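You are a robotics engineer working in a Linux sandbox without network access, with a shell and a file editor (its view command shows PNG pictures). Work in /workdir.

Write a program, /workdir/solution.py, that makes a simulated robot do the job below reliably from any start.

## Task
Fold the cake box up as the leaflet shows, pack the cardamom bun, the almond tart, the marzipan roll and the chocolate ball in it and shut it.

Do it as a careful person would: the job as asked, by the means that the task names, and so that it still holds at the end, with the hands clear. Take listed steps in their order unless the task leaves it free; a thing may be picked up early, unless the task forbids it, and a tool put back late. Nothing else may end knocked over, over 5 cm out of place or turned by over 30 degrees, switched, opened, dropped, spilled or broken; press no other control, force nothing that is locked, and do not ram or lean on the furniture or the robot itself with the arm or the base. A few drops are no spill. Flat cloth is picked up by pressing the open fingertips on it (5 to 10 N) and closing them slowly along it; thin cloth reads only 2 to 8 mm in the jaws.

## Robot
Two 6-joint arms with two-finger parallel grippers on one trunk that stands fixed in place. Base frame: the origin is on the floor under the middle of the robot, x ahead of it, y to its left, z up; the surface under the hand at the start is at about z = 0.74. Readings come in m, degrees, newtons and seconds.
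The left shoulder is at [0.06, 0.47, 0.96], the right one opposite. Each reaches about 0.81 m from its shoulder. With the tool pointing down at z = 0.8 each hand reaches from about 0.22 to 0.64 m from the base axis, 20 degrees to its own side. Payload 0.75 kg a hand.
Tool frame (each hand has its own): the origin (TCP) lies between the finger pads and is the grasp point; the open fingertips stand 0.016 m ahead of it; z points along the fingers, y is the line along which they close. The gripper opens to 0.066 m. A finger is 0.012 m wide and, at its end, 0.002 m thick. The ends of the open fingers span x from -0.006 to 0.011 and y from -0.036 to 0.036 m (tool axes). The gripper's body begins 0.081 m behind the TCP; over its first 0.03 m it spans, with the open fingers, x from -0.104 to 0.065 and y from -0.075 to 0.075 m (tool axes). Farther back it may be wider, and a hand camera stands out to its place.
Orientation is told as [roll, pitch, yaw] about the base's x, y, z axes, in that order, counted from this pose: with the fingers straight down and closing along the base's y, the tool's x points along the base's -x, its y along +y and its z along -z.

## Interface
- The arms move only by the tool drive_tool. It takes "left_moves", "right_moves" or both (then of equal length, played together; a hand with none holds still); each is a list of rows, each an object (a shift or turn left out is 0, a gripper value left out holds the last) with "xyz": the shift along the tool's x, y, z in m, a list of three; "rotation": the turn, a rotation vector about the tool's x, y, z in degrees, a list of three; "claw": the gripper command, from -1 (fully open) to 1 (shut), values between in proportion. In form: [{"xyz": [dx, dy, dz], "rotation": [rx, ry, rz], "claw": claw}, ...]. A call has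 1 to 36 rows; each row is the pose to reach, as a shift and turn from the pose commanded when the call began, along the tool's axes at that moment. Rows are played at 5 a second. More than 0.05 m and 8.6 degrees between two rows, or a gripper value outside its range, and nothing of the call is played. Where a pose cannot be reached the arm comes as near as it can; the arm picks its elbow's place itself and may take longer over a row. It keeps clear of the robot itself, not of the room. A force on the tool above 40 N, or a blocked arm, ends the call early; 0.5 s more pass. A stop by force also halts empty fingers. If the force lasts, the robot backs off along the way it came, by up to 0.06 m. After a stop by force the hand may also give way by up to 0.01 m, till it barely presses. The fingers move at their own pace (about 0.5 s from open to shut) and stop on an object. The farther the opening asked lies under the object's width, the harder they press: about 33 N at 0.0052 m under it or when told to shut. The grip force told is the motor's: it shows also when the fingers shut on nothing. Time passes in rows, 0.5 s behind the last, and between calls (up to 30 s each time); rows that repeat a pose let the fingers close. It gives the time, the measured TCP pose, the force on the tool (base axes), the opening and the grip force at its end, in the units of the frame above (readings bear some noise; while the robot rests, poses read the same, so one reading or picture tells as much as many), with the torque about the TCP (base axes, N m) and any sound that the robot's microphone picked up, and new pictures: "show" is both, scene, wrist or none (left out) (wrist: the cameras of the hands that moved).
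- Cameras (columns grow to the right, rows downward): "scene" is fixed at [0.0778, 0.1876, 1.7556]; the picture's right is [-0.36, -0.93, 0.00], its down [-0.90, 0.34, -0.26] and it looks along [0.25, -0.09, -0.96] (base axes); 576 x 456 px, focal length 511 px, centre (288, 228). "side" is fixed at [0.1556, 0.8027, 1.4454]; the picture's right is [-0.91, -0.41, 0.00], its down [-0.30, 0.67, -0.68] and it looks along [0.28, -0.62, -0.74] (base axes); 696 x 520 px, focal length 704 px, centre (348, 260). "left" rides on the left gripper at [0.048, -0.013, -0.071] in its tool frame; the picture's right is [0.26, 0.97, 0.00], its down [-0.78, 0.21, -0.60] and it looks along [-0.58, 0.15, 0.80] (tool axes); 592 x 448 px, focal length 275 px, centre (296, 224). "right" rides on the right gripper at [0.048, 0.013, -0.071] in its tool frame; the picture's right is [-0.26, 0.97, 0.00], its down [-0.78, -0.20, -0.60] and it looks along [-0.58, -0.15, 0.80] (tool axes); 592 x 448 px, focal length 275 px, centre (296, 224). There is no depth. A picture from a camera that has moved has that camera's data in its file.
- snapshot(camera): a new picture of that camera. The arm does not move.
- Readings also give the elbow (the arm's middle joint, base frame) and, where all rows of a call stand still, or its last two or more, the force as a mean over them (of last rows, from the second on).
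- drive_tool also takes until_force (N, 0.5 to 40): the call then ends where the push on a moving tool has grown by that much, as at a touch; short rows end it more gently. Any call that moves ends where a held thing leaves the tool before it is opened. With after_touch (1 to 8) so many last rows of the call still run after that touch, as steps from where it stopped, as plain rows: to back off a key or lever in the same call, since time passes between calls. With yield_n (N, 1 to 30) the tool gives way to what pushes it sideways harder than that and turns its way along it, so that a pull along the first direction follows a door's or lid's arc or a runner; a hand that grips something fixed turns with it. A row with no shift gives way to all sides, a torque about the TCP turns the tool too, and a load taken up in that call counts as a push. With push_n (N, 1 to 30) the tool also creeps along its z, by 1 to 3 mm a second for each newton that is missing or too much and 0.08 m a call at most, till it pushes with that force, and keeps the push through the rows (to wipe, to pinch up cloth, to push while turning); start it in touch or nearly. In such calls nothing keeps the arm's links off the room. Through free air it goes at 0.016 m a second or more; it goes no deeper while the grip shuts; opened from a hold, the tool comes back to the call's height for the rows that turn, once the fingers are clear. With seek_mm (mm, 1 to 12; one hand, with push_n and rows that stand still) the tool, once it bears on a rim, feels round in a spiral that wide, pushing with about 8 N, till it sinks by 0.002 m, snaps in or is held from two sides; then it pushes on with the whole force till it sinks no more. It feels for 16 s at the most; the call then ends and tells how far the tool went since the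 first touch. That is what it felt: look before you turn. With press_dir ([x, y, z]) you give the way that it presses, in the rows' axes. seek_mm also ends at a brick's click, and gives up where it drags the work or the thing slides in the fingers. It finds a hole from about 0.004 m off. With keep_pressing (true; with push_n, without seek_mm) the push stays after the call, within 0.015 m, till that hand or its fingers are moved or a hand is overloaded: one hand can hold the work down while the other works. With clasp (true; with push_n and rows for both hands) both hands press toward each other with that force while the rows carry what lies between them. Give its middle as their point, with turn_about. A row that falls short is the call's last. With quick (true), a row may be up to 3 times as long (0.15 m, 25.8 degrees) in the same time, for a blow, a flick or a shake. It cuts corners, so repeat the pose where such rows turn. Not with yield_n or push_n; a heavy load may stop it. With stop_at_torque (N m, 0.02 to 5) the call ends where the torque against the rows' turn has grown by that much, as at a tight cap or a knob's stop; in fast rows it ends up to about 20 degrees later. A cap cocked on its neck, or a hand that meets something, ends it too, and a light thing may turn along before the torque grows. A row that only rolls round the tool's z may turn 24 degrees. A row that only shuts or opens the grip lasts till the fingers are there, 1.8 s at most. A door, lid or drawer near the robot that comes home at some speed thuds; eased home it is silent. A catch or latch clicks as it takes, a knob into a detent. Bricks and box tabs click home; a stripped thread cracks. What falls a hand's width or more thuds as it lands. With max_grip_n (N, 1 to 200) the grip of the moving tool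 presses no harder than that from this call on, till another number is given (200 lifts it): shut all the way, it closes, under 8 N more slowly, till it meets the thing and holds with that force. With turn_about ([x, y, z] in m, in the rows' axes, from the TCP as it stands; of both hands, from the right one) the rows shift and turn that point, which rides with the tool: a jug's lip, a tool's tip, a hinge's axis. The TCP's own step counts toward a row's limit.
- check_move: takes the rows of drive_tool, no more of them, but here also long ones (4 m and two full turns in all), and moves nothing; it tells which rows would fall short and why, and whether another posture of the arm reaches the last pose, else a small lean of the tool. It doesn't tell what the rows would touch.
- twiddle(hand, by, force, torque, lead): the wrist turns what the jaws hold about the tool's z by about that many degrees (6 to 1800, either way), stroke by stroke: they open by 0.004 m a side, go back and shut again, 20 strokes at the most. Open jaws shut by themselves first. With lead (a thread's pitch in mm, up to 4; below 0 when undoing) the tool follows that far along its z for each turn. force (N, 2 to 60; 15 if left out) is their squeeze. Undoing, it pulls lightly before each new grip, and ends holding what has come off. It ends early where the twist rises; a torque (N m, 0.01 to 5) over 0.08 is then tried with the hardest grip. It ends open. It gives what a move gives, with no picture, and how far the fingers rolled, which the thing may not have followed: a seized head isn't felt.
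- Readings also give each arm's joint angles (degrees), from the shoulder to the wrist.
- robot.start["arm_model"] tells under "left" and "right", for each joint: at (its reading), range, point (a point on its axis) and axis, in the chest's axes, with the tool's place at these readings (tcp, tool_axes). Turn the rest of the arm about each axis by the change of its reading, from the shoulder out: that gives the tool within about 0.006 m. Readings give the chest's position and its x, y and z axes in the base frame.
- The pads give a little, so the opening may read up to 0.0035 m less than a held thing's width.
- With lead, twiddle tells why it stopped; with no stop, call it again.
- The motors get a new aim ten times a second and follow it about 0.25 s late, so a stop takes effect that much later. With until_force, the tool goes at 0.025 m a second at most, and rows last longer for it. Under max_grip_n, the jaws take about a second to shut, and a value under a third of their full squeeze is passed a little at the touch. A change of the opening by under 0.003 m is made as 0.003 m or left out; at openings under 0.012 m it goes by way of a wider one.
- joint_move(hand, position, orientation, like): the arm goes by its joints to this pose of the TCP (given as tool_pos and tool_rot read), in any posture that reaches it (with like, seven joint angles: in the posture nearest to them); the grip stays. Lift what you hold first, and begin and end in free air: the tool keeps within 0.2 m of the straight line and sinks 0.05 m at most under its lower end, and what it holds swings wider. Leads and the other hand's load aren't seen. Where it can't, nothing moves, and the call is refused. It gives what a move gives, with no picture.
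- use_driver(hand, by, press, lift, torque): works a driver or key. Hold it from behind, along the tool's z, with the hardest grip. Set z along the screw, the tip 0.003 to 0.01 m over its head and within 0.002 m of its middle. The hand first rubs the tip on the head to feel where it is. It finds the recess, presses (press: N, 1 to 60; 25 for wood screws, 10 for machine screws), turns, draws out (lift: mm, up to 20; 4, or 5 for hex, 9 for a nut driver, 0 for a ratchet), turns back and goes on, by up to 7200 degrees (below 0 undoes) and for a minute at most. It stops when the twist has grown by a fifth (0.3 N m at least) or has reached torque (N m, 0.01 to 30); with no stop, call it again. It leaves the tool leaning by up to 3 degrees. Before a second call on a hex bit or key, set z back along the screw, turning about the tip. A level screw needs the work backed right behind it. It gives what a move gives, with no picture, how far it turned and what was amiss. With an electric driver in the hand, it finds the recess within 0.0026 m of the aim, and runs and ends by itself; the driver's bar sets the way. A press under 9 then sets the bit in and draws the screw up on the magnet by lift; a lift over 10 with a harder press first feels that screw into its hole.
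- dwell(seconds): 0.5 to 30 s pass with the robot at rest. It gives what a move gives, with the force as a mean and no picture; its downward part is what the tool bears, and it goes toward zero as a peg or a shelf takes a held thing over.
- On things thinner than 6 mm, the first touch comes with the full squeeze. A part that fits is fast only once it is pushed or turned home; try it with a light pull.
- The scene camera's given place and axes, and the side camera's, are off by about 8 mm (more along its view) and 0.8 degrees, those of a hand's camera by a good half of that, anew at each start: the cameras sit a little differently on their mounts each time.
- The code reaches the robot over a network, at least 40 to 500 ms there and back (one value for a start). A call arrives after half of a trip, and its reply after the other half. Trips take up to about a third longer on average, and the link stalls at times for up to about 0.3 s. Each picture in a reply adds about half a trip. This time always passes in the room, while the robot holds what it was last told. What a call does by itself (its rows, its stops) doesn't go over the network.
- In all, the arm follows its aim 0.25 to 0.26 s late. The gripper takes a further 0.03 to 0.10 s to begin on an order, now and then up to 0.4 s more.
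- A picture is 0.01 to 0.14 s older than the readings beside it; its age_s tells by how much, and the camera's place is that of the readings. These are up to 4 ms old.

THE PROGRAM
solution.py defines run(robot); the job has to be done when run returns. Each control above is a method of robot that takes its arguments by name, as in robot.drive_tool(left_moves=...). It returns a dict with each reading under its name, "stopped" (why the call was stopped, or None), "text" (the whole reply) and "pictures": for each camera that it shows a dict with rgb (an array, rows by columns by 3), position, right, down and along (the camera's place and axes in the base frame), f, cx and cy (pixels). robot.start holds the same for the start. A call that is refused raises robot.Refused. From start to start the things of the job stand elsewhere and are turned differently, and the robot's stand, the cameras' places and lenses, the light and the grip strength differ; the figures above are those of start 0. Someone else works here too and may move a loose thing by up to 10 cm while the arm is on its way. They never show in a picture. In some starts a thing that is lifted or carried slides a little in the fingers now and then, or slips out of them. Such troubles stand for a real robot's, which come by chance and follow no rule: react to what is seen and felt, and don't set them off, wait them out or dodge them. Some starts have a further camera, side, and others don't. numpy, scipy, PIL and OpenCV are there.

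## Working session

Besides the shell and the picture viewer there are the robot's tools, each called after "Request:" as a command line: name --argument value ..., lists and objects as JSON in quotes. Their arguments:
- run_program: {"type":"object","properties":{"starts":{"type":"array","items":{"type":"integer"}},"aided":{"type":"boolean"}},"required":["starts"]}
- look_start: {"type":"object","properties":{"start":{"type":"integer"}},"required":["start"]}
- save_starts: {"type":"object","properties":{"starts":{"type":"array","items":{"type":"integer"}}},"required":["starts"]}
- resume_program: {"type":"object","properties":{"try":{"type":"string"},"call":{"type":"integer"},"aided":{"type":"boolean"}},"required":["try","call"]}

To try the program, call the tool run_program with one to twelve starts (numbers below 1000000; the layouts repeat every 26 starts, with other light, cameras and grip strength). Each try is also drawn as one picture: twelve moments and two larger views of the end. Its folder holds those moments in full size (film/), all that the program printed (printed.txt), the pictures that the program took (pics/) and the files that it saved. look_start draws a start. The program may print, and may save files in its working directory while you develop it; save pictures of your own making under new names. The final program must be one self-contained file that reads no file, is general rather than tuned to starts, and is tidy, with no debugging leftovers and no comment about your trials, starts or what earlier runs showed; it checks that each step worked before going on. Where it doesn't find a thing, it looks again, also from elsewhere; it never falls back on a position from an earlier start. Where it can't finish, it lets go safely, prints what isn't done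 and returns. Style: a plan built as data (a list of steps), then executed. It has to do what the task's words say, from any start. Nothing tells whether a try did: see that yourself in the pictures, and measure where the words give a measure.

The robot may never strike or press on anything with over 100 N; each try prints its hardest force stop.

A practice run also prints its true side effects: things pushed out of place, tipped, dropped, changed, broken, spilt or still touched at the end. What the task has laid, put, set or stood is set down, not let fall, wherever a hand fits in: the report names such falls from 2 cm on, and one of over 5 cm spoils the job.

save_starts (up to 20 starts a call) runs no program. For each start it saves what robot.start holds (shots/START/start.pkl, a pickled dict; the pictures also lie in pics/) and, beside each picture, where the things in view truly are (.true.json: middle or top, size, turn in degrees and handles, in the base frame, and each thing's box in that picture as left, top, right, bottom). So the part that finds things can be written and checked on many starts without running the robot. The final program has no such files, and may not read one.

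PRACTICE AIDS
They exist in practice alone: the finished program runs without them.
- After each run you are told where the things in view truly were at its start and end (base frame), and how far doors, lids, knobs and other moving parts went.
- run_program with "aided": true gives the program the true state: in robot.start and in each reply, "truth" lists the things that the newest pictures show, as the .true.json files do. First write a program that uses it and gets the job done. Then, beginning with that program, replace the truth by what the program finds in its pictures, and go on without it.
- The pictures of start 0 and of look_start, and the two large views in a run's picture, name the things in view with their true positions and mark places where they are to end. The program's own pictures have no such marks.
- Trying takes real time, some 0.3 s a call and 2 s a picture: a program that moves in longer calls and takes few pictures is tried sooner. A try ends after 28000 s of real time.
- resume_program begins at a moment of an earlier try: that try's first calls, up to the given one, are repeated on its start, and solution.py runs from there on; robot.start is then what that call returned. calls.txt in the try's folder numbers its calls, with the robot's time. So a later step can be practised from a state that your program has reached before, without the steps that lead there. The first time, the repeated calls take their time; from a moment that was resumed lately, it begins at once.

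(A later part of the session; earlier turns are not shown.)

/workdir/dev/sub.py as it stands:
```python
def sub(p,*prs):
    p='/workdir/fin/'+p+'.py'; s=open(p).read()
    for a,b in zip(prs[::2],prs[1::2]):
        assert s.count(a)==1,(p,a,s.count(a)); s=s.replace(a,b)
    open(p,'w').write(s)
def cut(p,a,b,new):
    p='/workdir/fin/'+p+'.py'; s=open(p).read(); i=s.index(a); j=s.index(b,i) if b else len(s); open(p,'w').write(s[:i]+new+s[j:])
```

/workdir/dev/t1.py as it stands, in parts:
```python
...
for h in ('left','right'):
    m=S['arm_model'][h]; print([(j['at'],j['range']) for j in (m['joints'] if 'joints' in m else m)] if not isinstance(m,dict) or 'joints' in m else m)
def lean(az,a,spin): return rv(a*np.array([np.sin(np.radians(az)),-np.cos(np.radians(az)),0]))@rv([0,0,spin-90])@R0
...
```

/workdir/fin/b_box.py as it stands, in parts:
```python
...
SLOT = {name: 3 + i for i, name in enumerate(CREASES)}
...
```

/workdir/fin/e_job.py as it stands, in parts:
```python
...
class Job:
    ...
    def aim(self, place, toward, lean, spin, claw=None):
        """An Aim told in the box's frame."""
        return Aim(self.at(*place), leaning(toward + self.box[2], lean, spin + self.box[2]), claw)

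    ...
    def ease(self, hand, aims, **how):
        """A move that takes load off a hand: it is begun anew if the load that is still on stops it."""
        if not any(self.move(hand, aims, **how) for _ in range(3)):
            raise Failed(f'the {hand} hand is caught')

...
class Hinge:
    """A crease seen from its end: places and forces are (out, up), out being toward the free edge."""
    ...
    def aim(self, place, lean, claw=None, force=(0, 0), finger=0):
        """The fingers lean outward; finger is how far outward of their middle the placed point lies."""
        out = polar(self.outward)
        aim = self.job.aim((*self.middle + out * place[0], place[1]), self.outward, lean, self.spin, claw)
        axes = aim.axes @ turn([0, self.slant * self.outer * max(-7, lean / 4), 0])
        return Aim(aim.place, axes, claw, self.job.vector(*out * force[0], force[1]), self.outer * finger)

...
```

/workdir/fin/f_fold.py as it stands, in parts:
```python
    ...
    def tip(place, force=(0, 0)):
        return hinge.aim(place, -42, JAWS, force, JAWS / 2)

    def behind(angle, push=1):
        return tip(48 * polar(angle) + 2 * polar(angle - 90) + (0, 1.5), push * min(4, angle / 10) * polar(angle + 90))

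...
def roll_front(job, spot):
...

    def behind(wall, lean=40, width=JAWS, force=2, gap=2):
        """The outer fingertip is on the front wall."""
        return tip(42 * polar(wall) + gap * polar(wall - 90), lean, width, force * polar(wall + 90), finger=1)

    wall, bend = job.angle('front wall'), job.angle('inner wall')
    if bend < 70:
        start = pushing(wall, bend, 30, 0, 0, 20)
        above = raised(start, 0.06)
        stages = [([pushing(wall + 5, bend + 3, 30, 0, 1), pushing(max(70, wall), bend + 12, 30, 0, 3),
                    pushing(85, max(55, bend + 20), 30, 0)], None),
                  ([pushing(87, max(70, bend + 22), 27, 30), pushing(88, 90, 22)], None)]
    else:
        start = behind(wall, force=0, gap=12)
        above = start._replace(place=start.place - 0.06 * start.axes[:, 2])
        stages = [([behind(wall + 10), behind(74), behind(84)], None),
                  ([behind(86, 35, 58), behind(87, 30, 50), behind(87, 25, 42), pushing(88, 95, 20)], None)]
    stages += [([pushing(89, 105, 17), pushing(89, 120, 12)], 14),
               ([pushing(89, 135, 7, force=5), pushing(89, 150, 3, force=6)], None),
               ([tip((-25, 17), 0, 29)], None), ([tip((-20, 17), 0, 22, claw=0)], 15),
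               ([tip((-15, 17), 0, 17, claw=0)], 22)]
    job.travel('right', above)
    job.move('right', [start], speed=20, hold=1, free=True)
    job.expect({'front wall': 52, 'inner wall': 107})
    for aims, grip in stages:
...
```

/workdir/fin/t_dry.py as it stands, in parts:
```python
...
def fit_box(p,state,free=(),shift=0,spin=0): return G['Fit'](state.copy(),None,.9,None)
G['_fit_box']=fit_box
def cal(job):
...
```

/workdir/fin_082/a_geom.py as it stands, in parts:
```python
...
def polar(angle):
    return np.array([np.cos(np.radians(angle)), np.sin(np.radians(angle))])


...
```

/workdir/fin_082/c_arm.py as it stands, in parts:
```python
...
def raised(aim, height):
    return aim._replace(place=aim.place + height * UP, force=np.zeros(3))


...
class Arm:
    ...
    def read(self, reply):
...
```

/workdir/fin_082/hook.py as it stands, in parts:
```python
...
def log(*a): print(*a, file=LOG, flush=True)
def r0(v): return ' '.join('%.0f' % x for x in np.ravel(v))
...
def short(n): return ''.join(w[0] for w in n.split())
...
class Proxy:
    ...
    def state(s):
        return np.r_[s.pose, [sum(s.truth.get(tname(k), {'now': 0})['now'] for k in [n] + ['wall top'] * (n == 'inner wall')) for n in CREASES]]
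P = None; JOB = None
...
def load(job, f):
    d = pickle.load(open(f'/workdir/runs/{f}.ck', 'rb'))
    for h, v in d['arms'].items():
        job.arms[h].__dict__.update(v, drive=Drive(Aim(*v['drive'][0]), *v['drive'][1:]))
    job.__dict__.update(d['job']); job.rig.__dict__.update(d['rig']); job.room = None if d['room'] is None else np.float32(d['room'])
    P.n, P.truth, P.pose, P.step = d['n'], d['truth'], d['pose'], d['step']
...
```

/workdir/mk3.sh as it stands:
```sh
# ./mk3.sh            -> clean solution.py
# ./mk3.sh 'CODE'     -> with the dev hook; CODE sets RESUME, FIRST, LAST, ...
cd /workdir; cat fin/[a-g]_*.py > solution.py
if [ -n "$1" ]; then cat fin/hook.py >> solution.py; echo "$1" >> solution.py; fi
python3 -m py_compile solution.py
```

```bash
cd /workdir; python3 - <<'E'
import pickle,glob
d=pickle.load(open(sorted(glob.glob('shots/*/start.pkl'))[0],'rb'))
import re; print(re.findall(r"'range': \[[^\]]*\]",str(d['arm_model']['right'])))
exec(open('/workdir/dev/sub.py').read())
sub('f_fold',"def behind(wall, lean=40,","def behind(wall, lean=33,","tip(42 * polar(wall) + gap","tip(47 * polar(wall) + gap","force=0, gap=12)","force=0, gap=8)",
"[behind(86, 35, 58), behind(87, 30, 50), behind(87, 25, 42),","[behind(86, 30, 56), behind(87, 27, 48), behind(87, 24, 41),")
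E
python3 fin/t_dry.py 380 160 2 | cut -c1-200;  python3 fin/t_dry.py 300 60 -20 .45 -.15 100| cut -c1-200
cat > dev/x5.py <<'E'
COUNT=[0]; CL=[0]
def seed(): return int(abs(P.start['left_tool_pos'][0])*1e4)
_pinch=pinch_up
def pinch_up(job,hinge,squeeze,top):
    COUNT[0]+=1; flip=hinge.name in ('right side','right wing') and (COUNT[0]+seed())%2; before=P.state()[SLOT[hinge.name]]; pose=r0(job.box[:3])
    _pinch(job,Hinge(job,hinge.name,spin=180) if flip else hinge,squeeze,top)
    log('PIN',short(hinge.name),'S' if flip else '-',squeeze,f'{before:.1f}=>{P.state()[SLOT[hinge.name]]:.1f}',pose)
_clinch=clinch
def clinch(job):
    CL[0]+=1
    if CL[0]>1 or seed()%5: return _clinch(job)
    log('--- SKIP clinch'); aim=raised(job.arms['right'].aim,0)
    job.ease('right',[aim._replace(claw=w) for w in (14,22,22,22,40,66,66)]+[raised(aim,0.1)],hold=1,grip=200)
_lr=lid_rise
def lid_rise(job):
    r=_lr(job); log('  RISE %.1f'%r); return r
UNTIL=3400
E
```

```text
["'range': [[-175.0, 175.0]"]
   ^^^^^^^^^^^^^^^^^^^^
  File "solution.py", line 2132, in carry_out
  File "solution.py", line 2117, in carry_out
  File "solution.py", line 1983, in carry_out
    for k, (x, y, a) in K.items():
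        ^^^^^^^^^^^^^^^^^^^^^^^^^^
  File "solution.py", line 1877, in pack
  File "solution.py", line 1086, in make_sure
    """Set a hand down gently at target(), an Aim on the box."""
       ^^^^^^^^^^^^^^^^^^^^^^^^^^^
  File "solution.py", line 493, in bare_share
    mask = np.zeros(picture.wood.shape, 'u1')
                    ^^^^^^^^^^^^
AttributeError: type object 'P' has no attribute 'wood'

=== CRASH Traceback (most recent call last):
  File "solution.py", line 2134, in run
  File "solution.py", line 1995, in run
    if f.f_code.co_name not in ('move', 'g', 'go', '_move', 'wrapped', '_look', 'carry_out', '_carry_out', '<listcomp>'): out.append(f.f_code.co_name)
              ^^^^^^^^^^^^^^^^^^^^
  File "solution.py", line 2132, in carry_out
  File "solution.py", line 2117, in carry_out
  File "solution.py", line 1983, in carry_out
    for k, (x, y, a) in K.items():
        ^^^^^^^^^^^^^^^^^^^^^^^^^^
  File "solution.py", line 1877, in pack
  File "solution.py", line 1086, in make_sure
    """Set a hand down gently at target(), an Aim on the box."""
       ^^^^^^^^^^^^^^^^^^^^^^^^^^^
  File "solution.py", line 493, in bare_share
    mask = np.zeros(picture.wood.shape, 'u1')
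                    ^^^^^^^^^^^^
AttributeError: type object 'P' has no attribute 'wood'
dry 1429 s 1215 calls /tmp/tmpe77dw3q4
   ^^^^^^^^^^^^^^^^^^^^
  File "solution.py", line 2132, in carry_out
  File "solution.py", line 2117, in carry_out
  File "solution.py", line 1983, in carry_out
    for k, (x, y, a) in K.items():
        ^^^^^^^^^^^^^^^^^^^^^^^^^^
  File "solution.py", line 1877, in pack
  File "solution.py", line 1086, in make_sure
    """Set a hand down gently at target(), an Aim on the box."""
       ^^^^^^^^^^^^^^^^^^^^^^^^^^^
  File "solution.py", line 493, in bare_share
    mask = np.zeros(picture.wood.shape, 'u1')
                    ^^^^^^^^^^^^
AttributeError: type object 'P' has no attribute 'wood'

--- NEAR ['q5'] left [0.442 0.383 0.744] [-17.  24. 128.  50.  10.  23.]
=== CRASH Traceback (most recent call last):
  File "solution.py", line 2134, in run
  File "solution.py", line 1995, in run
    if f.f_code.co_name not in ('move', 'g', 'go', '_move', 'wrapped', '_look', 'carry_out', '_carry_out', '<listcomp>'): out.append(f.f_code.co_name)
              ^^^^^^^^^^^^^^^^^^^^
  File "solution.py", line 2132, in carry_out
  File "solution.py", line 2117, in carry_out
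  File "solution.py", line 1983, in carry_out
    for k, (x, y, a) in K.items():
        ^^^^^^^^^^^^^^^^^^^^^^^^^^
  File "solution.py", line 1877, in pack
  File "solution.py", line 1086, in make_sure
    """Set a hand down gently at target(), an Aim on the box."""
       ^^^^^^^^^^^^^^^^^^^^^^^^^^^
  File "solution.py", line 493, in bare_share
    mask = np.zeros(picture.wood.shape, 'u1')
                    ^^^^^^^^^^^^
AttributeError: type object 'P' has no attribute 'wood'
dry 1480 s 1261 calls /tmp/tmp4hrmzttm
```

```bash
cd /workdir; sed -i "s/^G\['_fit_box'\]=fit_box/G['_fit_box']=fit_box; G['bare_share']=lambda *a:0/" fin/t_dry.py; python3 fin/t_dry.py 380 160 2 | cut -c1-200;  python3 fin/t_dry.py 300 60 -20 .45 -.15 100| cut -c1-200; python3 fin/t_dry.py 440 240 25 .33 -.3 170| cut -c1-200; ./mk3.sh "$(cat dev/x5.py)"
```

```text
The box is folded, packed and shut.
--- NEAR ['q2'] right [0.361 0.142 0.754] [65. 67. 36. -5. 51. 11.]
--- NEAR ['q2'] right [0.291 0.156 0.764] [ 63.  68.  35.  24.  59. -56.]
dry 1694 s 1379 calls /tmp/tmpz4d4a9y2
The box is folded, packed and shut.
--- NEAR ['q5'] left [0.442 0.383 0.744] [-17.  24. 128.  50.  10.  23.]
--- NEAR ['q2'] right [0.361 0.142 0.754] [65. 67. 36. -5. 51. 11.]
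--- NEAR ['q2'] right [0.291 0.156 0.764] [ 63.  68.  35.  24.  59. -56.]
dry 1749 s 1425 calls /tmp/tmpjun_sg1a
Could not fold the right side up: the right hand cannot get at the blank.
Not done: fold the right side up; fold the right wing up; fold the flap up; fold the left side up; fold the left wing up; fold the inner wall up; fold the left side up; turn the left back ear in; turn
--- FAILED 22 Unreachable the right hand does not reach [0.41 0.08 0.85] joints<arc<travel<cal<run
--- FAILED 32 Failed the right hand cannot get at the blank choose<drag<place<bend<run
--- FAILED 34 Failed the right hand cannot get at the blank choose<drag<place<bend<run
--- FAILED 36 Failed the right hand cannot get at the blank choose<drag<place<bend<run
dry 83 s 40 calls /tmp/tmp3f8re_0s
```

```bash
cd /workdir && wc -l solution.py && tail -60 solution.py && ls runs | tail -5
```

```text
2154 solution.py
Job.look = _look
def wrapped(self, hand): _glance(self, hand); report(self, 'GLANCE ' + hand[0])
Job.glance = wrapped
def wrapped(self): _find(self); report(self, '--- find')
Job.find = wrapped
_fit_arms = fit_arms
def fit_arms(*a):
    out = _fit_arms(*a); log('CAL count', out[2], 'of', len(a[0]), {h: r1(np.degrees(x[6:12])) for h, x in out[0].items()}); return out
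_find_cake = find_cake
def find_cake(picture, cake, near, reach):
    s = _find_cake(picture, cake, near, reach); name = next(n for n, c in CAKES.items() if c is cake); t = P.truth.get(name)
    log('CAKE', P.n, name.split()[1], picture.camera, reach, 'match %.2f' % s.match, r0(1000 * s.place[:2]), s.yaw,
        *(['err', r1(1000 * (s.place[:2] - t['centre'][:2])), t.get('yaw'), 'local', r0(JOB.local(np.array(t['centre']))), 'tilt', t.get('tilt')] if t else [])); return s
_init = Failed.__init__
def wrapped(self, *a):
    _init(self, *a); c = callers(5)
    if not any(x in c for x in ('reaches', 'wrist_turn')): log('--- FAILED', P.n, type(self).__name__, *a, c)
Failed.__init__ = wrapped
_carry = carry_out
def carry_out(job, step):
    P.step = PLAN.index(step); log('=== STEP', P.step, step.what, P.n, f't{P.t:.0f}')
    if P.step > LAST: raise Halt
    out = _carry(job, step); report(job, f'=== end {out}'); P.step += 1; save(job); return out
_run, _jobinit = run, Job.__init__
def wrapped(self, robot):
    global JOB
    _jobinit(self, robot) if not RESUME else _resume(self, robot); JOB = self
    if SETUP: SETUP(self)
def _resume(job, robot):
    robot.start = dict(robot.start, pictures={}); _jobinit(job, robot); load(job, RESUME)
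Job.__init__ = wrapped
def run(robot):
    global P, PLAN, carry_out
    P = Proxy(robot); inner = carry_out
    if 'CONFIG' in globals(): globals().update(CONFIG(robot.start['time_s']))
    def carry_out(job, step):
        first = FIRST if FIRST is not None else START[0] if START else (START.append(P.step) or P.step)
        return None if PLAN.index(step) < first else inner(job, step)
    START = []
    try: _run(P)
    except Halt: log('=== HALT', P.n, P.t)
    except Exception: log('=== CRASH', traceback.format_exc()); print(traceback.format_exc()[-600:])
COUNT=[0]; CL=[0]
def seed(): return int(abs(P.start['left_tool_pos'][0])*1e4)
_pinch=pinch_up
def pinch_up(job,hinge,squeeze,top):
    COUNT[0]+=1; flip=hinge.name in ('right side','right wing') and (COUNT[0]+seed())%2; before=P.state()[SLOT[hinge.name]]; pose=r0(job.box[:3])
    _pinch(job,Hinge(job,hinge.name,spin=180) if flip else hinge,squeeze,top)
    log('PIN',short(hinge.name),'S' if flip else '-',squeeze,f'{before:.1f}=>{P.state()[SLOT[hinge.name]]:.1f}',pose)
_clinch=clinch
def clinch(job):
    CL[0]+=1
    if CL[0]>1 or seed()%5: return _clinch(job)
    log('--- SKIP clinch'); aim=raised(job.arms['right'].aim,0)
    job.ease('right',[aim._replace(claw=w) for w in (14,22,22,22,40,66,66)]+[raised(aim,0.1)],hold=1,grip=200)
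_lr=lid_rise
def lid_rise(job):
    r=_lr(job); log('  RISE %.1f'%r); return r
UNTIL=3400
082_start144
082_start148
082_start150
082_start151
082_start154
```

Request:
run_program --starts '[157,158,160,161,163,166,167,171,173,175,179,181]' --aided true

```text
start 157: the program ran to its end; ended at 3241 s after 2728 calls; force stops 29, the hardest at 58 N; side effects: none; picture: runs/083_start157/film.png
truly, at the start (base frame, m): cake box middle [0.36, 0.041, 0.741], turned 7.0 degrees; cardamom bun middle [0.406, -0.358, 0.757], turned -13.0 degrees; cake box inside top [0.36, 0.043, 0.743], turned 7.0 degrees; almond tart middle [0.507, -0.287, 0.757], turned 71.0 degrees; marzipan roll middle [0.423, -0.266, 0.756], turned 82.0 degrees; chocolate ball middle [0.486, -0.379, 0.759], turned -13.0 degrees; cake box left front ear middle [0.256, -0.075, 0.741], turned to -0.0 degrees (shut 90.0, open 0.0); cake box left side middle [0.243, 0.027, 0.741], turned to -0.0 degrees (shut 90.0, open 0.0); cake box front wall middle [0.373, -0.061, 0.741], turned to -0.0 degrees (shut 90.0, open 0.0); cake box wall top middle [0.377, -0.091, 0.741], turned to -0.0 degrees (shut 90.0, open 0.0); cake box inner wall middle [0.38, -0.12, 0.741], turned to -0.0 degrees (shut 90.0, open 0.0); cake box left back ear middle [0.231, 0.129, 0.741], turned to 0.0 degrees (shut 90.0, open 0.0); cake box back wall middle [0.348, 0.144, 0.741], turned to -0.0 degrees (shut 90.0, open 0.0); cake box right front ear middle [0.49, -0.046, 0.741], turned to -0.0 degrees (shut 90.0, open 0.0); cake box right side middle [0.478, 0.056, 0.741], turned to -0.0 degrees (shut 90.0, open 0.0); cake box right back ear middle [0.465, 0.158, 0.741], turned to 0.0 degrees (shut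 90.0, open 0.0)
truly, at the end (base frame, m): cake box middle [0.342, 0.111, 0.741], turned -11.0 degrees; cardamom bun middle [0.373, 0.136, 0.756], turned 110.0 degrees; cake box inside top [0.342, 0.113, 0.743], turned -11.0 degrees; almond tart middle [0.32, 0.097, 0.756], turned 75.0 degrees; marzipan roll middle [0.391, 0.082, 0.755], turned 55.0 degrees; chocolate ball middle [0.307, 0.158, 0.758], turned 0.0 degrees; cake tray middle [0.455, -0.321, 0.745], turned -13.0 degrees; cake box left back ear middle [0.294, 0.195, 0.768], turned to 90.5 degrees (shut 90.0, open 0.0); cake box back wall middle [0.356, 0.188, 0.768], turned to 87.6 degrees (shut 90.0, open 0.0); cake box right back ear middle [0.416, 0.172, 0.768], turned to 90.7 degrees (shut 90.0, open 0.0); cake box lid middle [0.343, 0.118, 0.796], turned to 91.1 degrees (shut 90.0, open 0.0); cake box left lid wing middle [0.256, 0.131, 0.776], turned to 88.1 degrees (shut 90.0, open 0.0); cake box left side middle [0.252, 0.128, 0.768], turned to 89.8 degrees (shut 90.0, open 0.0); cake box right lid wing middle [0.428, 0.099, 0.776], turned to 89.9 degrees (shut 90.0, open 0.0); cake box right side middle [0.432, 0.095, 0.768], turned to 89.9 degrees (shut 90.0, open 0.0); cake box wall top middle [0.329, 0.039, 0.795], turned to 85.0 degrees (shut 90.0, open 0.0)
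truly, parts that move: cake box left front ear turns from 90 (shut) to 0 (open) degrees: -0 at the start, -39.4 to 151.2 on the way, 89.6 at the end; cake box left side turns from 90 (shut) to 0 (open) degrees: -0 at the start, -0 to 149.5 on the way, 89.8 at the end; cake box front wall turns from 90 (shut) to 0 (open) degrees: -0 at the start, -0.8 to 90.5 on the way, 89.5 at the end; cake box wall top turns from 90 (shut) to 0 (open) degrees: -0 at the start, -0.1 to 97.1 on the way, 85 at the end; cake box inner wall turns from 90 (shut) to 0 (open) degrees: -0 at the start, -0 to 109.6 on the way, 94.2 at the end; cake box left back ear turns from 90 (shut) to 0 (open) degrees: 0 at the start, -39.4 to 165.4 on the way, 90.5 at the end; cake box back wall turns from 90 (shut) to 0 (open) degrees: -0 at the start, -1.3 to 90.9 on the way, 87.6 at the end; cake box right front ear turns from 90 (shut) to 0 (open) degrees: -0 at the start, -36.9 to 146.2 on the way, 89.6 at the end
The box is folded, packed and shut.

start 158: the program ran to its end; ended at 2463 s after 1909 calls; force stops 17, the hardest at 58 N; side effects: none; picture: runs/083_start158/film.png
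truly, at the start (base frame, m): cake box middle [0.364, 0.149, 0.741], turned -4.0 degrees; cardamom bun middle [0.411, -0.212, 0.757], turned -89.0 degrees; cake box inside top [0.364, 0.151, 0.743], turned -4.0 degrees; almond tart middle [0.505, -0.293, 0.757], turned -5.0 degrees; marzipan roll middle [0.504, -0.206, 0.756], turned 6.0 degrees; chocolate ball middle [0.41, -0.295, 0.759], turned -89.0 degrees; cake box front wall middle [0.357, 0.046, 0.741], turned to -0.0 degrees (shut 90.0, open 0.0); cake box wall top middle [0.355, 0.017, 0.741], turned to -0.0 degrees (shut 90.0, open 0.0); cake box inner wall middle [0.353, -0.013, 0.741], turned to -0.0 degrees (shut 90.0, open 0.0); cake box left front ear middle [0.239, 0.055, 0.741], turned to -0.0 degrees (shut 90.0, open 0.0); cake box right front ear middle [0.475, 0.039, 0.741], turned to -0.0 degrees (shut 90.0, open 0.0); cake tray middle [0.459, -0.251, 0.745], turned -89.0 degrees; cake box left side middle [0.246, 0.158, 0.741], turned to -0.0 degrees (shut 90.0, open 0.0); cake box right side middle [0.482, 0.141, 0.741], turned to -0.0 degrees (shut 90.0, open 0.0); cake box back wall middle [0.371, 0.253, 0.741], turned to -0.0 degrees (shut 90.0, open 0.0); cake box left back ear middle [0.253, 0.26, 0.741], turned to 0.0 degrees (shut 90.0, open 0.0)
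truly, at the end (base frame, m): cake box middle [0.367, 0.042, 0.741], turned 12.0 degrees; cardamom bun middle [0.382, 0.072, 0.756], turned 6.0 degrees; cake box inside top [0.367, 0.044, 0.743], turned 12.0 degrees; almond tart middle [0.349, 0.023, 0.756], turned 96.0 degrees; marzipan roll middle [0.422, 0.038, 0.755], turned 76.0 degrees; chocolate ball middle [0.309, 0.062, 0.758], turned -81.0 degrees; cake box lid flap middle [0.332, 0.212, 0.927], turned to 42.2 degrees (shut 90.0, open 0.0); cake box lid middle [0.337, 0.186, 0.842], turned to 19.3 degrees (shut 90.0, open 0.0); cake box right lid wing middle [0.427, 0.188, 0.854], turned to 87.0 degrees (shut 90.0, open 0.0); cake box left lid wing middle [0.251, 0.152, 0.854], turned to 75.9 degrees (shut 90.0, open 0.0); cake tray middle [0.459, -0.251, 0.745], turned -89.0 degrees; cake box back wall middle [0.348, 0.136, 0.76], turned to 43.9 degrees (shut 90.0, open 0.0); cake box left front ear middle [0.321, -0.043, 0.768], turned to 89.6 degrees (shut 90.0, open 0.0); cake box wall top middle [0.382, -0.03, 0.794], turned to 91.1 degrees (shut 90.0, open 0.0); cake box right back ear middle [0.414, 0.122, 0.768], turned to 97.7 degrees (shut 90.0, open 0.0); cake box left back ear middle [0.292, 0.098, 0.768], turned to 95.7 degrees (shut 90.0, open 0.0)
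truly, parts that move: cake box front wall turns from 90 (shut) to 0 (open) degrees: -0 at the start, -0.1 to 90.8 on the way, 89.5 at the end; cake box wall top turns from 90 (shut) to 0 (open) degrees: -0 at the start, -0.1 to 97.4 on the way, 91.1 at the end; cake box inner wall turns from 90 (shut) to 0 (open) degrees: -0 at the start, -0.1 to 110.1 on the way, 88.1 at the end; cake box left front ear turns from 90 (shut) to 0 (open) degrees: -0 at the start, -40 to 148.6 on the way, 89.6 at the end; cake box right front ear turns from 90 (shut) to 0 (open) degrees: -0 at the start, -28 to 144.5 on the way, 89.6 at the end; cake box left side turns from 90 (shut) to 0 (open) degrees: -0 at the start, -0 to 149.3 on the way, 89.4 at the end; cake box right side turns from 90 (shut) to 0 (open) degrees: -0 at the start, -0 to 146.2 on the way, 89.5 at the end; cake box back wall turns from 90 (shut) to 0 (open) degrees: -0 at the start, -1.2 to 91.5 on the way, 43.9 at the end
Could not shut the lid: the box has been moved.
Not done: shut the lid

start 160: the program ran to its end; ended at 1923 s after 1742 calls; force stops 14, the hardest at 47 N; side effects: none; picture: runs/083_start160/film.png
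truly, at the start (base frame, m): cake box middle [0.289, 0.186, 0.741], turned 15.0 degrees; cardamom bun middle [0.424, -0.248, 0.757], turned 22.0 degrees; cake box inside top [0.289, 0.188, 0.743], turned 15.0 degrees; almond tart middle [0.467, -0.132, 0.757], turned 106.0 degrees; marzipan roll middle [0.387, -0.163, 0.756], turned 117.0 degrees; chocolate ball middle [0.502, -0.22, 0.759], turned 22.0 degrees; cake tray middle [0.444, -0.19, 0.745], turned 22.0 degrees; cake box front wall middle [0.316, 0.086, 0.741], turned to -0.0 degrees (shut 90.0, open 0.0); cake box wall top middle [0.324, 0.057, 0.741], turned to -0.0 degrees (shut 90.0, open 0.0); cake box inner wall middle [0.331, 0.029, 0.741], turned to -0.0 degrees (shut 90.0, open 0.0); cake box left front ear middle [0.202, 0.057, 0.741], turned to -0.0 degrees (shut 90.0, open 0.0); cake box left side middle [0.175, 0.156, 0.741], turned to -0.0 degrees (shut 90.0, open 0.0); cake box right front ear middle [0.43, 0.117, 0.741], turned to -0.0 degrees (shut 90.0, open 0.0); cake box right side middle [0.404, 0.217, 0.741], turned to -0.0 degrees (shut 90.0, open 0.0); cake box back wall middle [0.263, 0.286, 0.741], turned to -0.0 degrees (shut 90.0, open 0.0); cake box left back ear middle [0.149, 0.255, 0.741], turned to 0.0 degrees (shut 90.0, open 0.0)
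truly, at the end (base frame, m): cake box middle [0.344, 0.112, 0.741], turned -5.0 degrees; cardamom bun middle [0.369, 0.142, 0.756], turned 137.0 degrees; cake box inside top [0.344, 0.114, 0.743], turned -5.0 degrees; almond tart middle [0.32, 0.097, 0.756], turned 79.0 degrees; marzipan roll middle [0.393, 0.091, 0.755], turned 59.0 degrees; chocolate ball middle [0.301, 0.158, 0.758], turned 26.0 degrees; cake box back wall middle [0.351, 0.189, 0.768], turned to 88.4 degrees (shut 90.0, open 0.0); cake tray middle [0.444, -0.19, 0.745], turned 22.0 degrees; cake box right back ear middle [0.413, 0.177, 0.768], turned to 94.5 degrees (shut 90.0, open 0.0); cake box lid middle [0.345, 0.119, 0.791], turned to 94.2 degrees (shut 90.0, open 0.0); cake box left side middle [0.253, 0.12, 0.768], turned to 89.7 degrees (shut 90.0, open 0.0); cake box right lid wing middle [0.432, 0.108, 0.771], turned to 88.6 degrees (shut 90.0, open 0.0); cake box right side middle [0.435, 0.104, 0.768], turned to 89.9 degrees (shut 90.0, open 0.0); cake box wall top middle [0.338, 0.039, 0.795], turned to 87.8 degrees (shut 90.0, open 0.0); cake box lid flap middle [0.338, 0.046, 0.766], turned to 84.3 degrees (shut 90.0, open 0.0); cake box left front ear middle [0.276, 0.045, 0.768], turned to 89.6 degrees (shut 90.0, open 0.0)
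truly, parts that move: cake box front wall turns from 90 (shut) to 0 (open) degrees: -0 at the start, -0.1 to 93.9 on the way, 89.5 at the end; cake box wall top turns from 90 (shut) to 0 (open) degrees: -0 at the start, -0.1 to 97.2 on the way, 87.8 at the end; cake box inner wall turns from 90 (shut) to 0 (open) degrees: -0 at the start, -0 to 108.8 on the way, 92.6 at the end; cake box left front ear turns from 90 (shut) to 0 (open) degrees: -0 at the start, -27 to 149.1 on the way, 89.6 at the end; cake box left side turns from 90 (shut) to 0 (open) degrees: -0 at the start, -0 to 145.7 on the way, 89.7 at the end; cake box right front ear turns from 90 (shut) to 0 (open) degrees: -0 at the start, -45.8 to 145 on the way, 89.6 at the end; cake box right side turns from 90 (shut) to 0 (open) degrees: -0 at the start, -0 to 151 on the way, 89.9 at the end; cake box back wall turns from 90 (shut) to 0 (open) degrees: -0 at the start, -1.2 to 91 on the way, 88.4 at the end
The box is folded, packed and shut.

start 161: the program ran to its end; ended at 2016 s after 1810 calls; force stops 12, the hardest at 48 N; side effects: none; picture: runs/083_start161/film.png
truly, at the start (base frame, m): cake box middle [0.344, 0.155, 0.741], turned 11.0 degrees; cardamom bun middle [0.414, -0.102, 0.757], turned -127.0 degrees; cake box inside top [0.343, 0.156, 0.743], turned 11.0 degrees; almond tart middle [0.439, -0.224, 0.757], turned -43.0 degrees; marzipan roll middle [0.491, -0.155, 0.756], turned -32.0 degrees; chocolate ball middle [0.362, -0.167, 0.759], turned -127.0 degrees; cake box front wall middle [0.364, 0.053, 0.741], turned to -0.0 degrees (shut 90.0, open 0.0); cake box wall top middle [0.37, 0.024, 0.741], turned to -0.0 degrees (shut 90.0, open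 0.0); cake box inner wall middle [0.376, -0.005, 0.741], turned to -0.0 degrees (shut 90.0, open 0.0); cake box left front ear middle [0.248, 0.031, 0.741], turned to -0.0 degrees (shut 90.0, open 0.0); cake box left side middle [0.228, 0.131, 0.741], turned to 0.0 degrees (shut 90.0, open 0.0); cake box right front ear middle [0.48, 0.078, 0.741], turned to -0.0 degrees (shut 90.0, open 0.0); cake box right side middle [0.459, 0.178, 0.741], turned to -0.0 degrees (shut 90.0, open 0.0); cake box back wall middle [0.323, 0.256, 0.741], turned to -0.0 degrees (shut 90.0, open 0.0); cake box left back ear middle [0.208, 0.232, 0.741], turned to 0.0 degrees (shut 90.0, open 0.0); cake box right back ear middle [0.439, 0.279, 0.741], turned to 0.0 degrees (shut 90.0, open 0.0)
truly, at the end (base frame, m): cake box middle [0.343, 0.116, 0.741], turned -6.0 degrees; cardamom bun middle [0.37, 0.146, 0.756], turned -103.0 degrees; cake box inside top [0.344, 0.118, 0.743], turned -6.0 degrees; almond tart middle [0.319, 0.103, 0.756], turned -105.0 degrees; marzipan roll middle [0.393, 0.098, 0.755], turned 59.0 degrees; chocolate ball middle [0.301, 0.163, 0.758], turned -152.0 degrees; cake box left back ear middle [0.289, 0.193, 0.768], turned to 95.1 degrees (shut 90.0, open 0.0); cake box back wall middle [0.351, 0.193, 0.768], turned to 88.4 degrees (shut 90.0, open 0.0); cake tray middle [0.428, -0.163, 0.745], turned -127.0 degrees; cake box right back ear middle [0.413, 0.18, 0.768], turned to 95.0 degrees (shut 90.0, open 0.0); cake box lid middle [0.344, 0.122, 0.792], turned to 93.9 degrees (shut 90.0, open 0.0); cake box left lid wing middle [0.257, 0.129, 0.771], turned to 88.1 degrees (shut 90.0, open 0.0); cake box left side middle [0.252, 0.125, 0.768],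 turned to 89.8 degrees (shut 90.0, open 0.0); cake box right lid wing middle [0.431, 0.111, 0.771], turned to 89.6 degrees (shut 90.0, open 0.0); cake box right side middle [0.435, 0.107, 0.768], turned to 89.8 degrees (shut 90.0, open 0.0); cake box wall top middle [0.336, 0.043, 0.795], turned to 86.9 degrees (shut 90.0, open 0.0)
truly, parts that move: cake box front wall turns from 90 (shut) to 0 (open) degrees: -0 at the start, -0.1 to 90.5 on the way, 89.5 at the end; cake box wall top turns from 90 (shut) to 0 (open) degrees: -0 at the start, -0.1 to 97.2 on the way, 86.9 at the end; cake box inner wall turns from 90 (shut) to 0 (open) degrees: -0 at the start, -0 to 109.2 on the way, 93.4 at the end; cake box left front ear turns from 90 (shut) to 0 (open) degrees: -0 at the start, -33 to 150.9 on the way, 89.6 at the end; cake box left side turns from 90 (shut) to 0 (open) degrees: 0 at the start, 0 to 148 on the way, 89.8 at the end; cake box right front ear turns from 90 (shut) to 0 (open) degrees: -0 at the start, -27.9 to 143.5 on the way, 89.6 at the end; cake box right side turns from 90 (shut) to 0 (open) degrees: -0 at the start, -0 to 146.7 on the way, 89.8 at the end; cake box back wall turns from 90 (shut) to 0 (open) degrees: -0 at the start, -1.2 to 91 on the way, 88.4 at the end
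The box is folded, packed and shut.

start 163: the program ran to its end; ended at 1875 s after 1984 calls; force stops 14, the hardest at 51 N; side effects: none; picture: runs/083_start163/film.png
truly, at the start (base frame, m): cake box middle [0.32, 0.179, 0.741], turned 23.0 degrees; cardamom bun middle [0.401, -0.116, 0.757], turned -122.0 degrees; cake box inside top [0.32, 0.181, 0.743], turned 23.0 degrees; almond tart middle [0.435, -0.236, 0.757], turned -38.0 degrees; marzipan roll middle [0.482, -0.163, 0.756], turned -27.0 degrees; chocolate ball middle [0.355, -0.185, 0.759], turned -122.0 degrees; cake tray middle [0.42, -0.175, 0.745], turned -122.0 degrees; cake box front wall middle [0.36, 0.084, 0.741], turned to -0.0 degrees (shut 90.0, open 0.0); cake box wall top middle [0.372, 0.056, 0.741], turned to -0.0 degrees (shut 90.0, open 0.0); cake box inner wall middle [0.383, 0.029, 0.741], turned to -0.0 degrees (shut 90.0, open 0.0); cake box left front ear middle [0.251, 0.039, 0.741], turned to -0.0 degrees (shut 90.0, open 0.0); cake box right front ear middle [0.469, 0.13, 0.741], turned to -0.0 degrees (shut 90.0, open 0.0); cake box left side middle [0.211, 0.133, 0.741], turned to -0.0 degrees (shut 90.0, open 0.0); cake box right side middle [0.429, 0.225, 0.741], turned to -0.0 degrees (shut 90.0, open 0.0); cake box back wall middle [0.28, 0.274, 0.741], turned to -0.0 degrees (shut 90.0, open 0.0); cake box left back ear middle [0.172, 0.228, 0.741], turned to 0.0 degrees (shut 90.0, open 0.0)
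truly, at the end (base frame, m): cake box middle [0.344, 0.11, 0.741], turned -5.0 degrees; cardamom bun middle [0.369, 0.139, 0.756], turned -98.0 degrees; cake box inside top [0.344, 0.112, 0.743], turned -5.0 degrees; almond tart middle [0.32, 0.094, 0.756], turned -98.0 degrees; marzipan roll middle [0.394, 0.09, 0.755], turned 60.0 degrees; chocolate ball middle [0.302, 0.154, 0.758], turned -146.0 degrees; cake box back wall middle [0.351, 0.187, 0.768], turned to 88.7 degrees (shut 90.0, open 0.0); cake tray middle [0.42, -0.178, 0.745], turned -121.0 degrees; cake box right back ear middle [0.412, 0.176, 0.768], turned to 93.5 degrees (shut 90.0, open 0.0); cake box lid middle [0.344, 0.116, 0.791], turned to 94.0 degrees (shut 90.0, open 0.0); cake box left side middle [0.252, 0.118, 0.768], turned to 89.8 degrees (shut 90.0, open 0.0); cake box right lid wing middle [0.431, 0.106, 0.771], turned to 88.1 degrees (shut 90.0, open 0.0); cake box right side middle [0.435, 0.102, 0.768], turned to 89.8 degrees (shut 90.0, open 0.0); cake box wall top middle [0.337, 0.037, 0.795], turned to 84.4 degrees (shut 90.0, open 0.0); cake box leaflet middle [0.644, 0.195, 0.873], turned -92.0 degrees; cake box left front ear middle [0.275, 0.043, 0.768], turned to 89.6 degrees (shut 90.0, open 0.0)
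truly, parts that move: cake box front wall turns from 90 (shut) to 0 (open) degrees: -0 at the start, -0.1 to 90.5 on the way, 89.6 at the end; cake box wall top turns from 90 (shut) to 0 (open) degrees: -0 at the start, -0.1 to 96.6 on the way, 84.4 at the end; cake box inner wall turns from 90 (shut) to 0 (open) degrees: -0 at the start, -0 to 109.3 on the way, 96 at the end; cake box left front ear turns from 90 (shut) to 0 (open) degrees: -0 at the start, -39.7 to 150.2 on the way, 89.6 at the end; cake box right front ear turns from 90 (shut) to 0 (open) degrees: -0 at the start, -32 to 146.8 on the way, 89.6 at the end; cake box left side turns from 90 (shut) to 0 (open) degrees: -0 at the start, -0 to 149.7 on the way, 89.8 at the end; cake box right side turns from 90 (shut) to 0 (open) degrees: -0 at the start, -0 to 147.8 on the way, 89.8 at the end; cake box back wall turns from 90 (shut) to 0 (open) degrees: -0 at the start, -1.1 to 91 on the way, 88.7 at the end
The box is folded, packed and shut.

start 166: the program ran to its end; ended at 2120 s after 1821 calls; force stops 13, the hardest at 48 N; side effects: none; picture: runs/083_start166/film.png
truly, at the start (base frame, m): cake box middle [0.385, 0.105, 0.741], turned 6.0 degrees; cardamom bun middle [0.526, -0.328, 0.757], turned 98.0 degrees; cake box inside top [0.385, 0.107, 0.743], turned 6.0 degrees; almond tart middle [0.423, -0.259, 0.757], turned -178.0 degrees; marzipan roll middle [0.434, -0.344, 0.756], turned -167.0 degrees; chocolate ball middle [0.518, -0.246, 0.759], turned 98.0 degrees; cake box front wall middle [0.395, 0.003, 0.741], turned to -0.0 degrees (shut 90.0, open 0.0); cake box wall top middle [0.398, -0.027, 0.741], turned to -0.0 degrees (shut 90.0, open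 0.0); cake box left front ear middle [0.277, -0.008, 0.741], turned to -0.0 degrees (shut 90.0, open 0.0); cake box left side middle [0.267, 0.094, 0.741], turned to -0.0 degrees (shut 90.0, open 0.0); cake tray middle [0.474, -0.295, 0.745], turned 98.0 degrees; cake box inner wall middle [0.4, -0.056, 0.741], turned to -0.0 degrees (shut 90.0, open 0.0); cake box right front ear middle [0.512, 0.015, 0.741], turned to -0.0 degrees (shut 90.0, open 0.0); cake box back wall middle [0.375, 0.208, 0.741], turned to -0.0 degrees (shut 90.0, open 0.0); cake box right side middle [0.502, 0.117, 0.741], turned to -0.0 degrees (shut 90.0, open 0.0); cake box left back ear middle [0.257, 0.196, 0.741], turned to 0.0 degrees (shut 90.0, open 0.0)
truly, at the end (base frame, m): cake box middle [0.335, 0.108, 0.742], turned -5.0 degrees; cardamom bun middle [0.526, -0.328, 0.757], turned 98.0 degrees; cake box inside top [0.335, 0.11, 0.743], turned -5.0 degrees; almond tart middle [0.423, -0.259, 0.757], turned -178.0 degrees; marzipan roll middle [0.434, -0.344, 0.756], turned -167.0 degrees; chocolate ball middle [0.518, -0.246, 0.759], turned 98.0 degrees; cake box lid flap middle [0.361, 0.39, 0.761], turned to 61.9 degrees (shut 90.0, open 0.0); cake box left lid wing middle [0.267, 0.32, 0.762], turned to 89.9 degrees (shut 90.0, open 0.0); cake box lid middle [0.354, 0.309, 0.742], turned to -0.0 degrees (shut 90.0, open 0.0); cake box right lid wing middle [0.441, 0.304, 0.762], turned to 90.2 degrees (shut 90.0, open 0.0); cake tray middle [0.474, -0.295, 0.745], turned 98.0 degrees; cake box left back ear middle [0.279, 0.192, 0.769], turned to 81.0 degrees (shut 90.0, open 0.0); cake box back wall middle [0.345, 0.211, 0.742], turned to 0.0 degrees (shut 90.0, open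 0.0); cake box right back ear middle [0.406, 0.18, 0.77], turned to 79.9 degrees (shut 90.0, open 0.0); cake box left side middle [0.243, 0.117, 0.768], turned to 87.6 degrees (shut 90.0, open 0.0); cake box right side middle [0.427, 0.1, 0.768], turned to 86.6 degrees (shut 90.0, open 0.0)
truly, parts that move: cake box front wall turns from 90 (shut) to 0 (open) degrees: -0 at the start, -0.2 to 90.6 on the way, 52 at the end; cake box wall top turns from 90 (shut) to 0 (open) degrees: -0 at the start, -0.1 to 61.4 on the way, 33.1 at the end; cake box left front ear turns from 90 (shut) to 0 (open) degrees: -0 at the start, -27.9 to 148.9 on the way, 85.5 at the end; cake box left side turns from 90 (shut) to 0 (open) degrees: -0 at the start, -0 to 146.8 on the way, 87.6 at the end; cake box inner wall turns from 90 (shut) to 0 (open) degrees: -0 at the start, -0 to 125.2 on the way, 72.9 at the end; cake box right front ear turns from 90 (shut) to 0 (open) degrees: -0 at the start, -25.3 to 143.1 on the way, 84.7 at the end; cake box back wall turns from 90 (shut) to 0 (open) degrees: -0 at the start, -1.1 to 1.4 on the way, 0 at the end; cake box right side turns from 90 (shut) to 0 (open) degrees: -0 at the start, -0 to 145.4 on the way, 86.6 at the end
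Could not roll the inner wall over and click it home: it did not stay.
Not done: roll the inner wall over and click it home; set the back ears square; raise the back wall and lid; pack the cardamom bun; pack the almond tart; pack the marzipan roll; pack the chocolate ball; shut the lid

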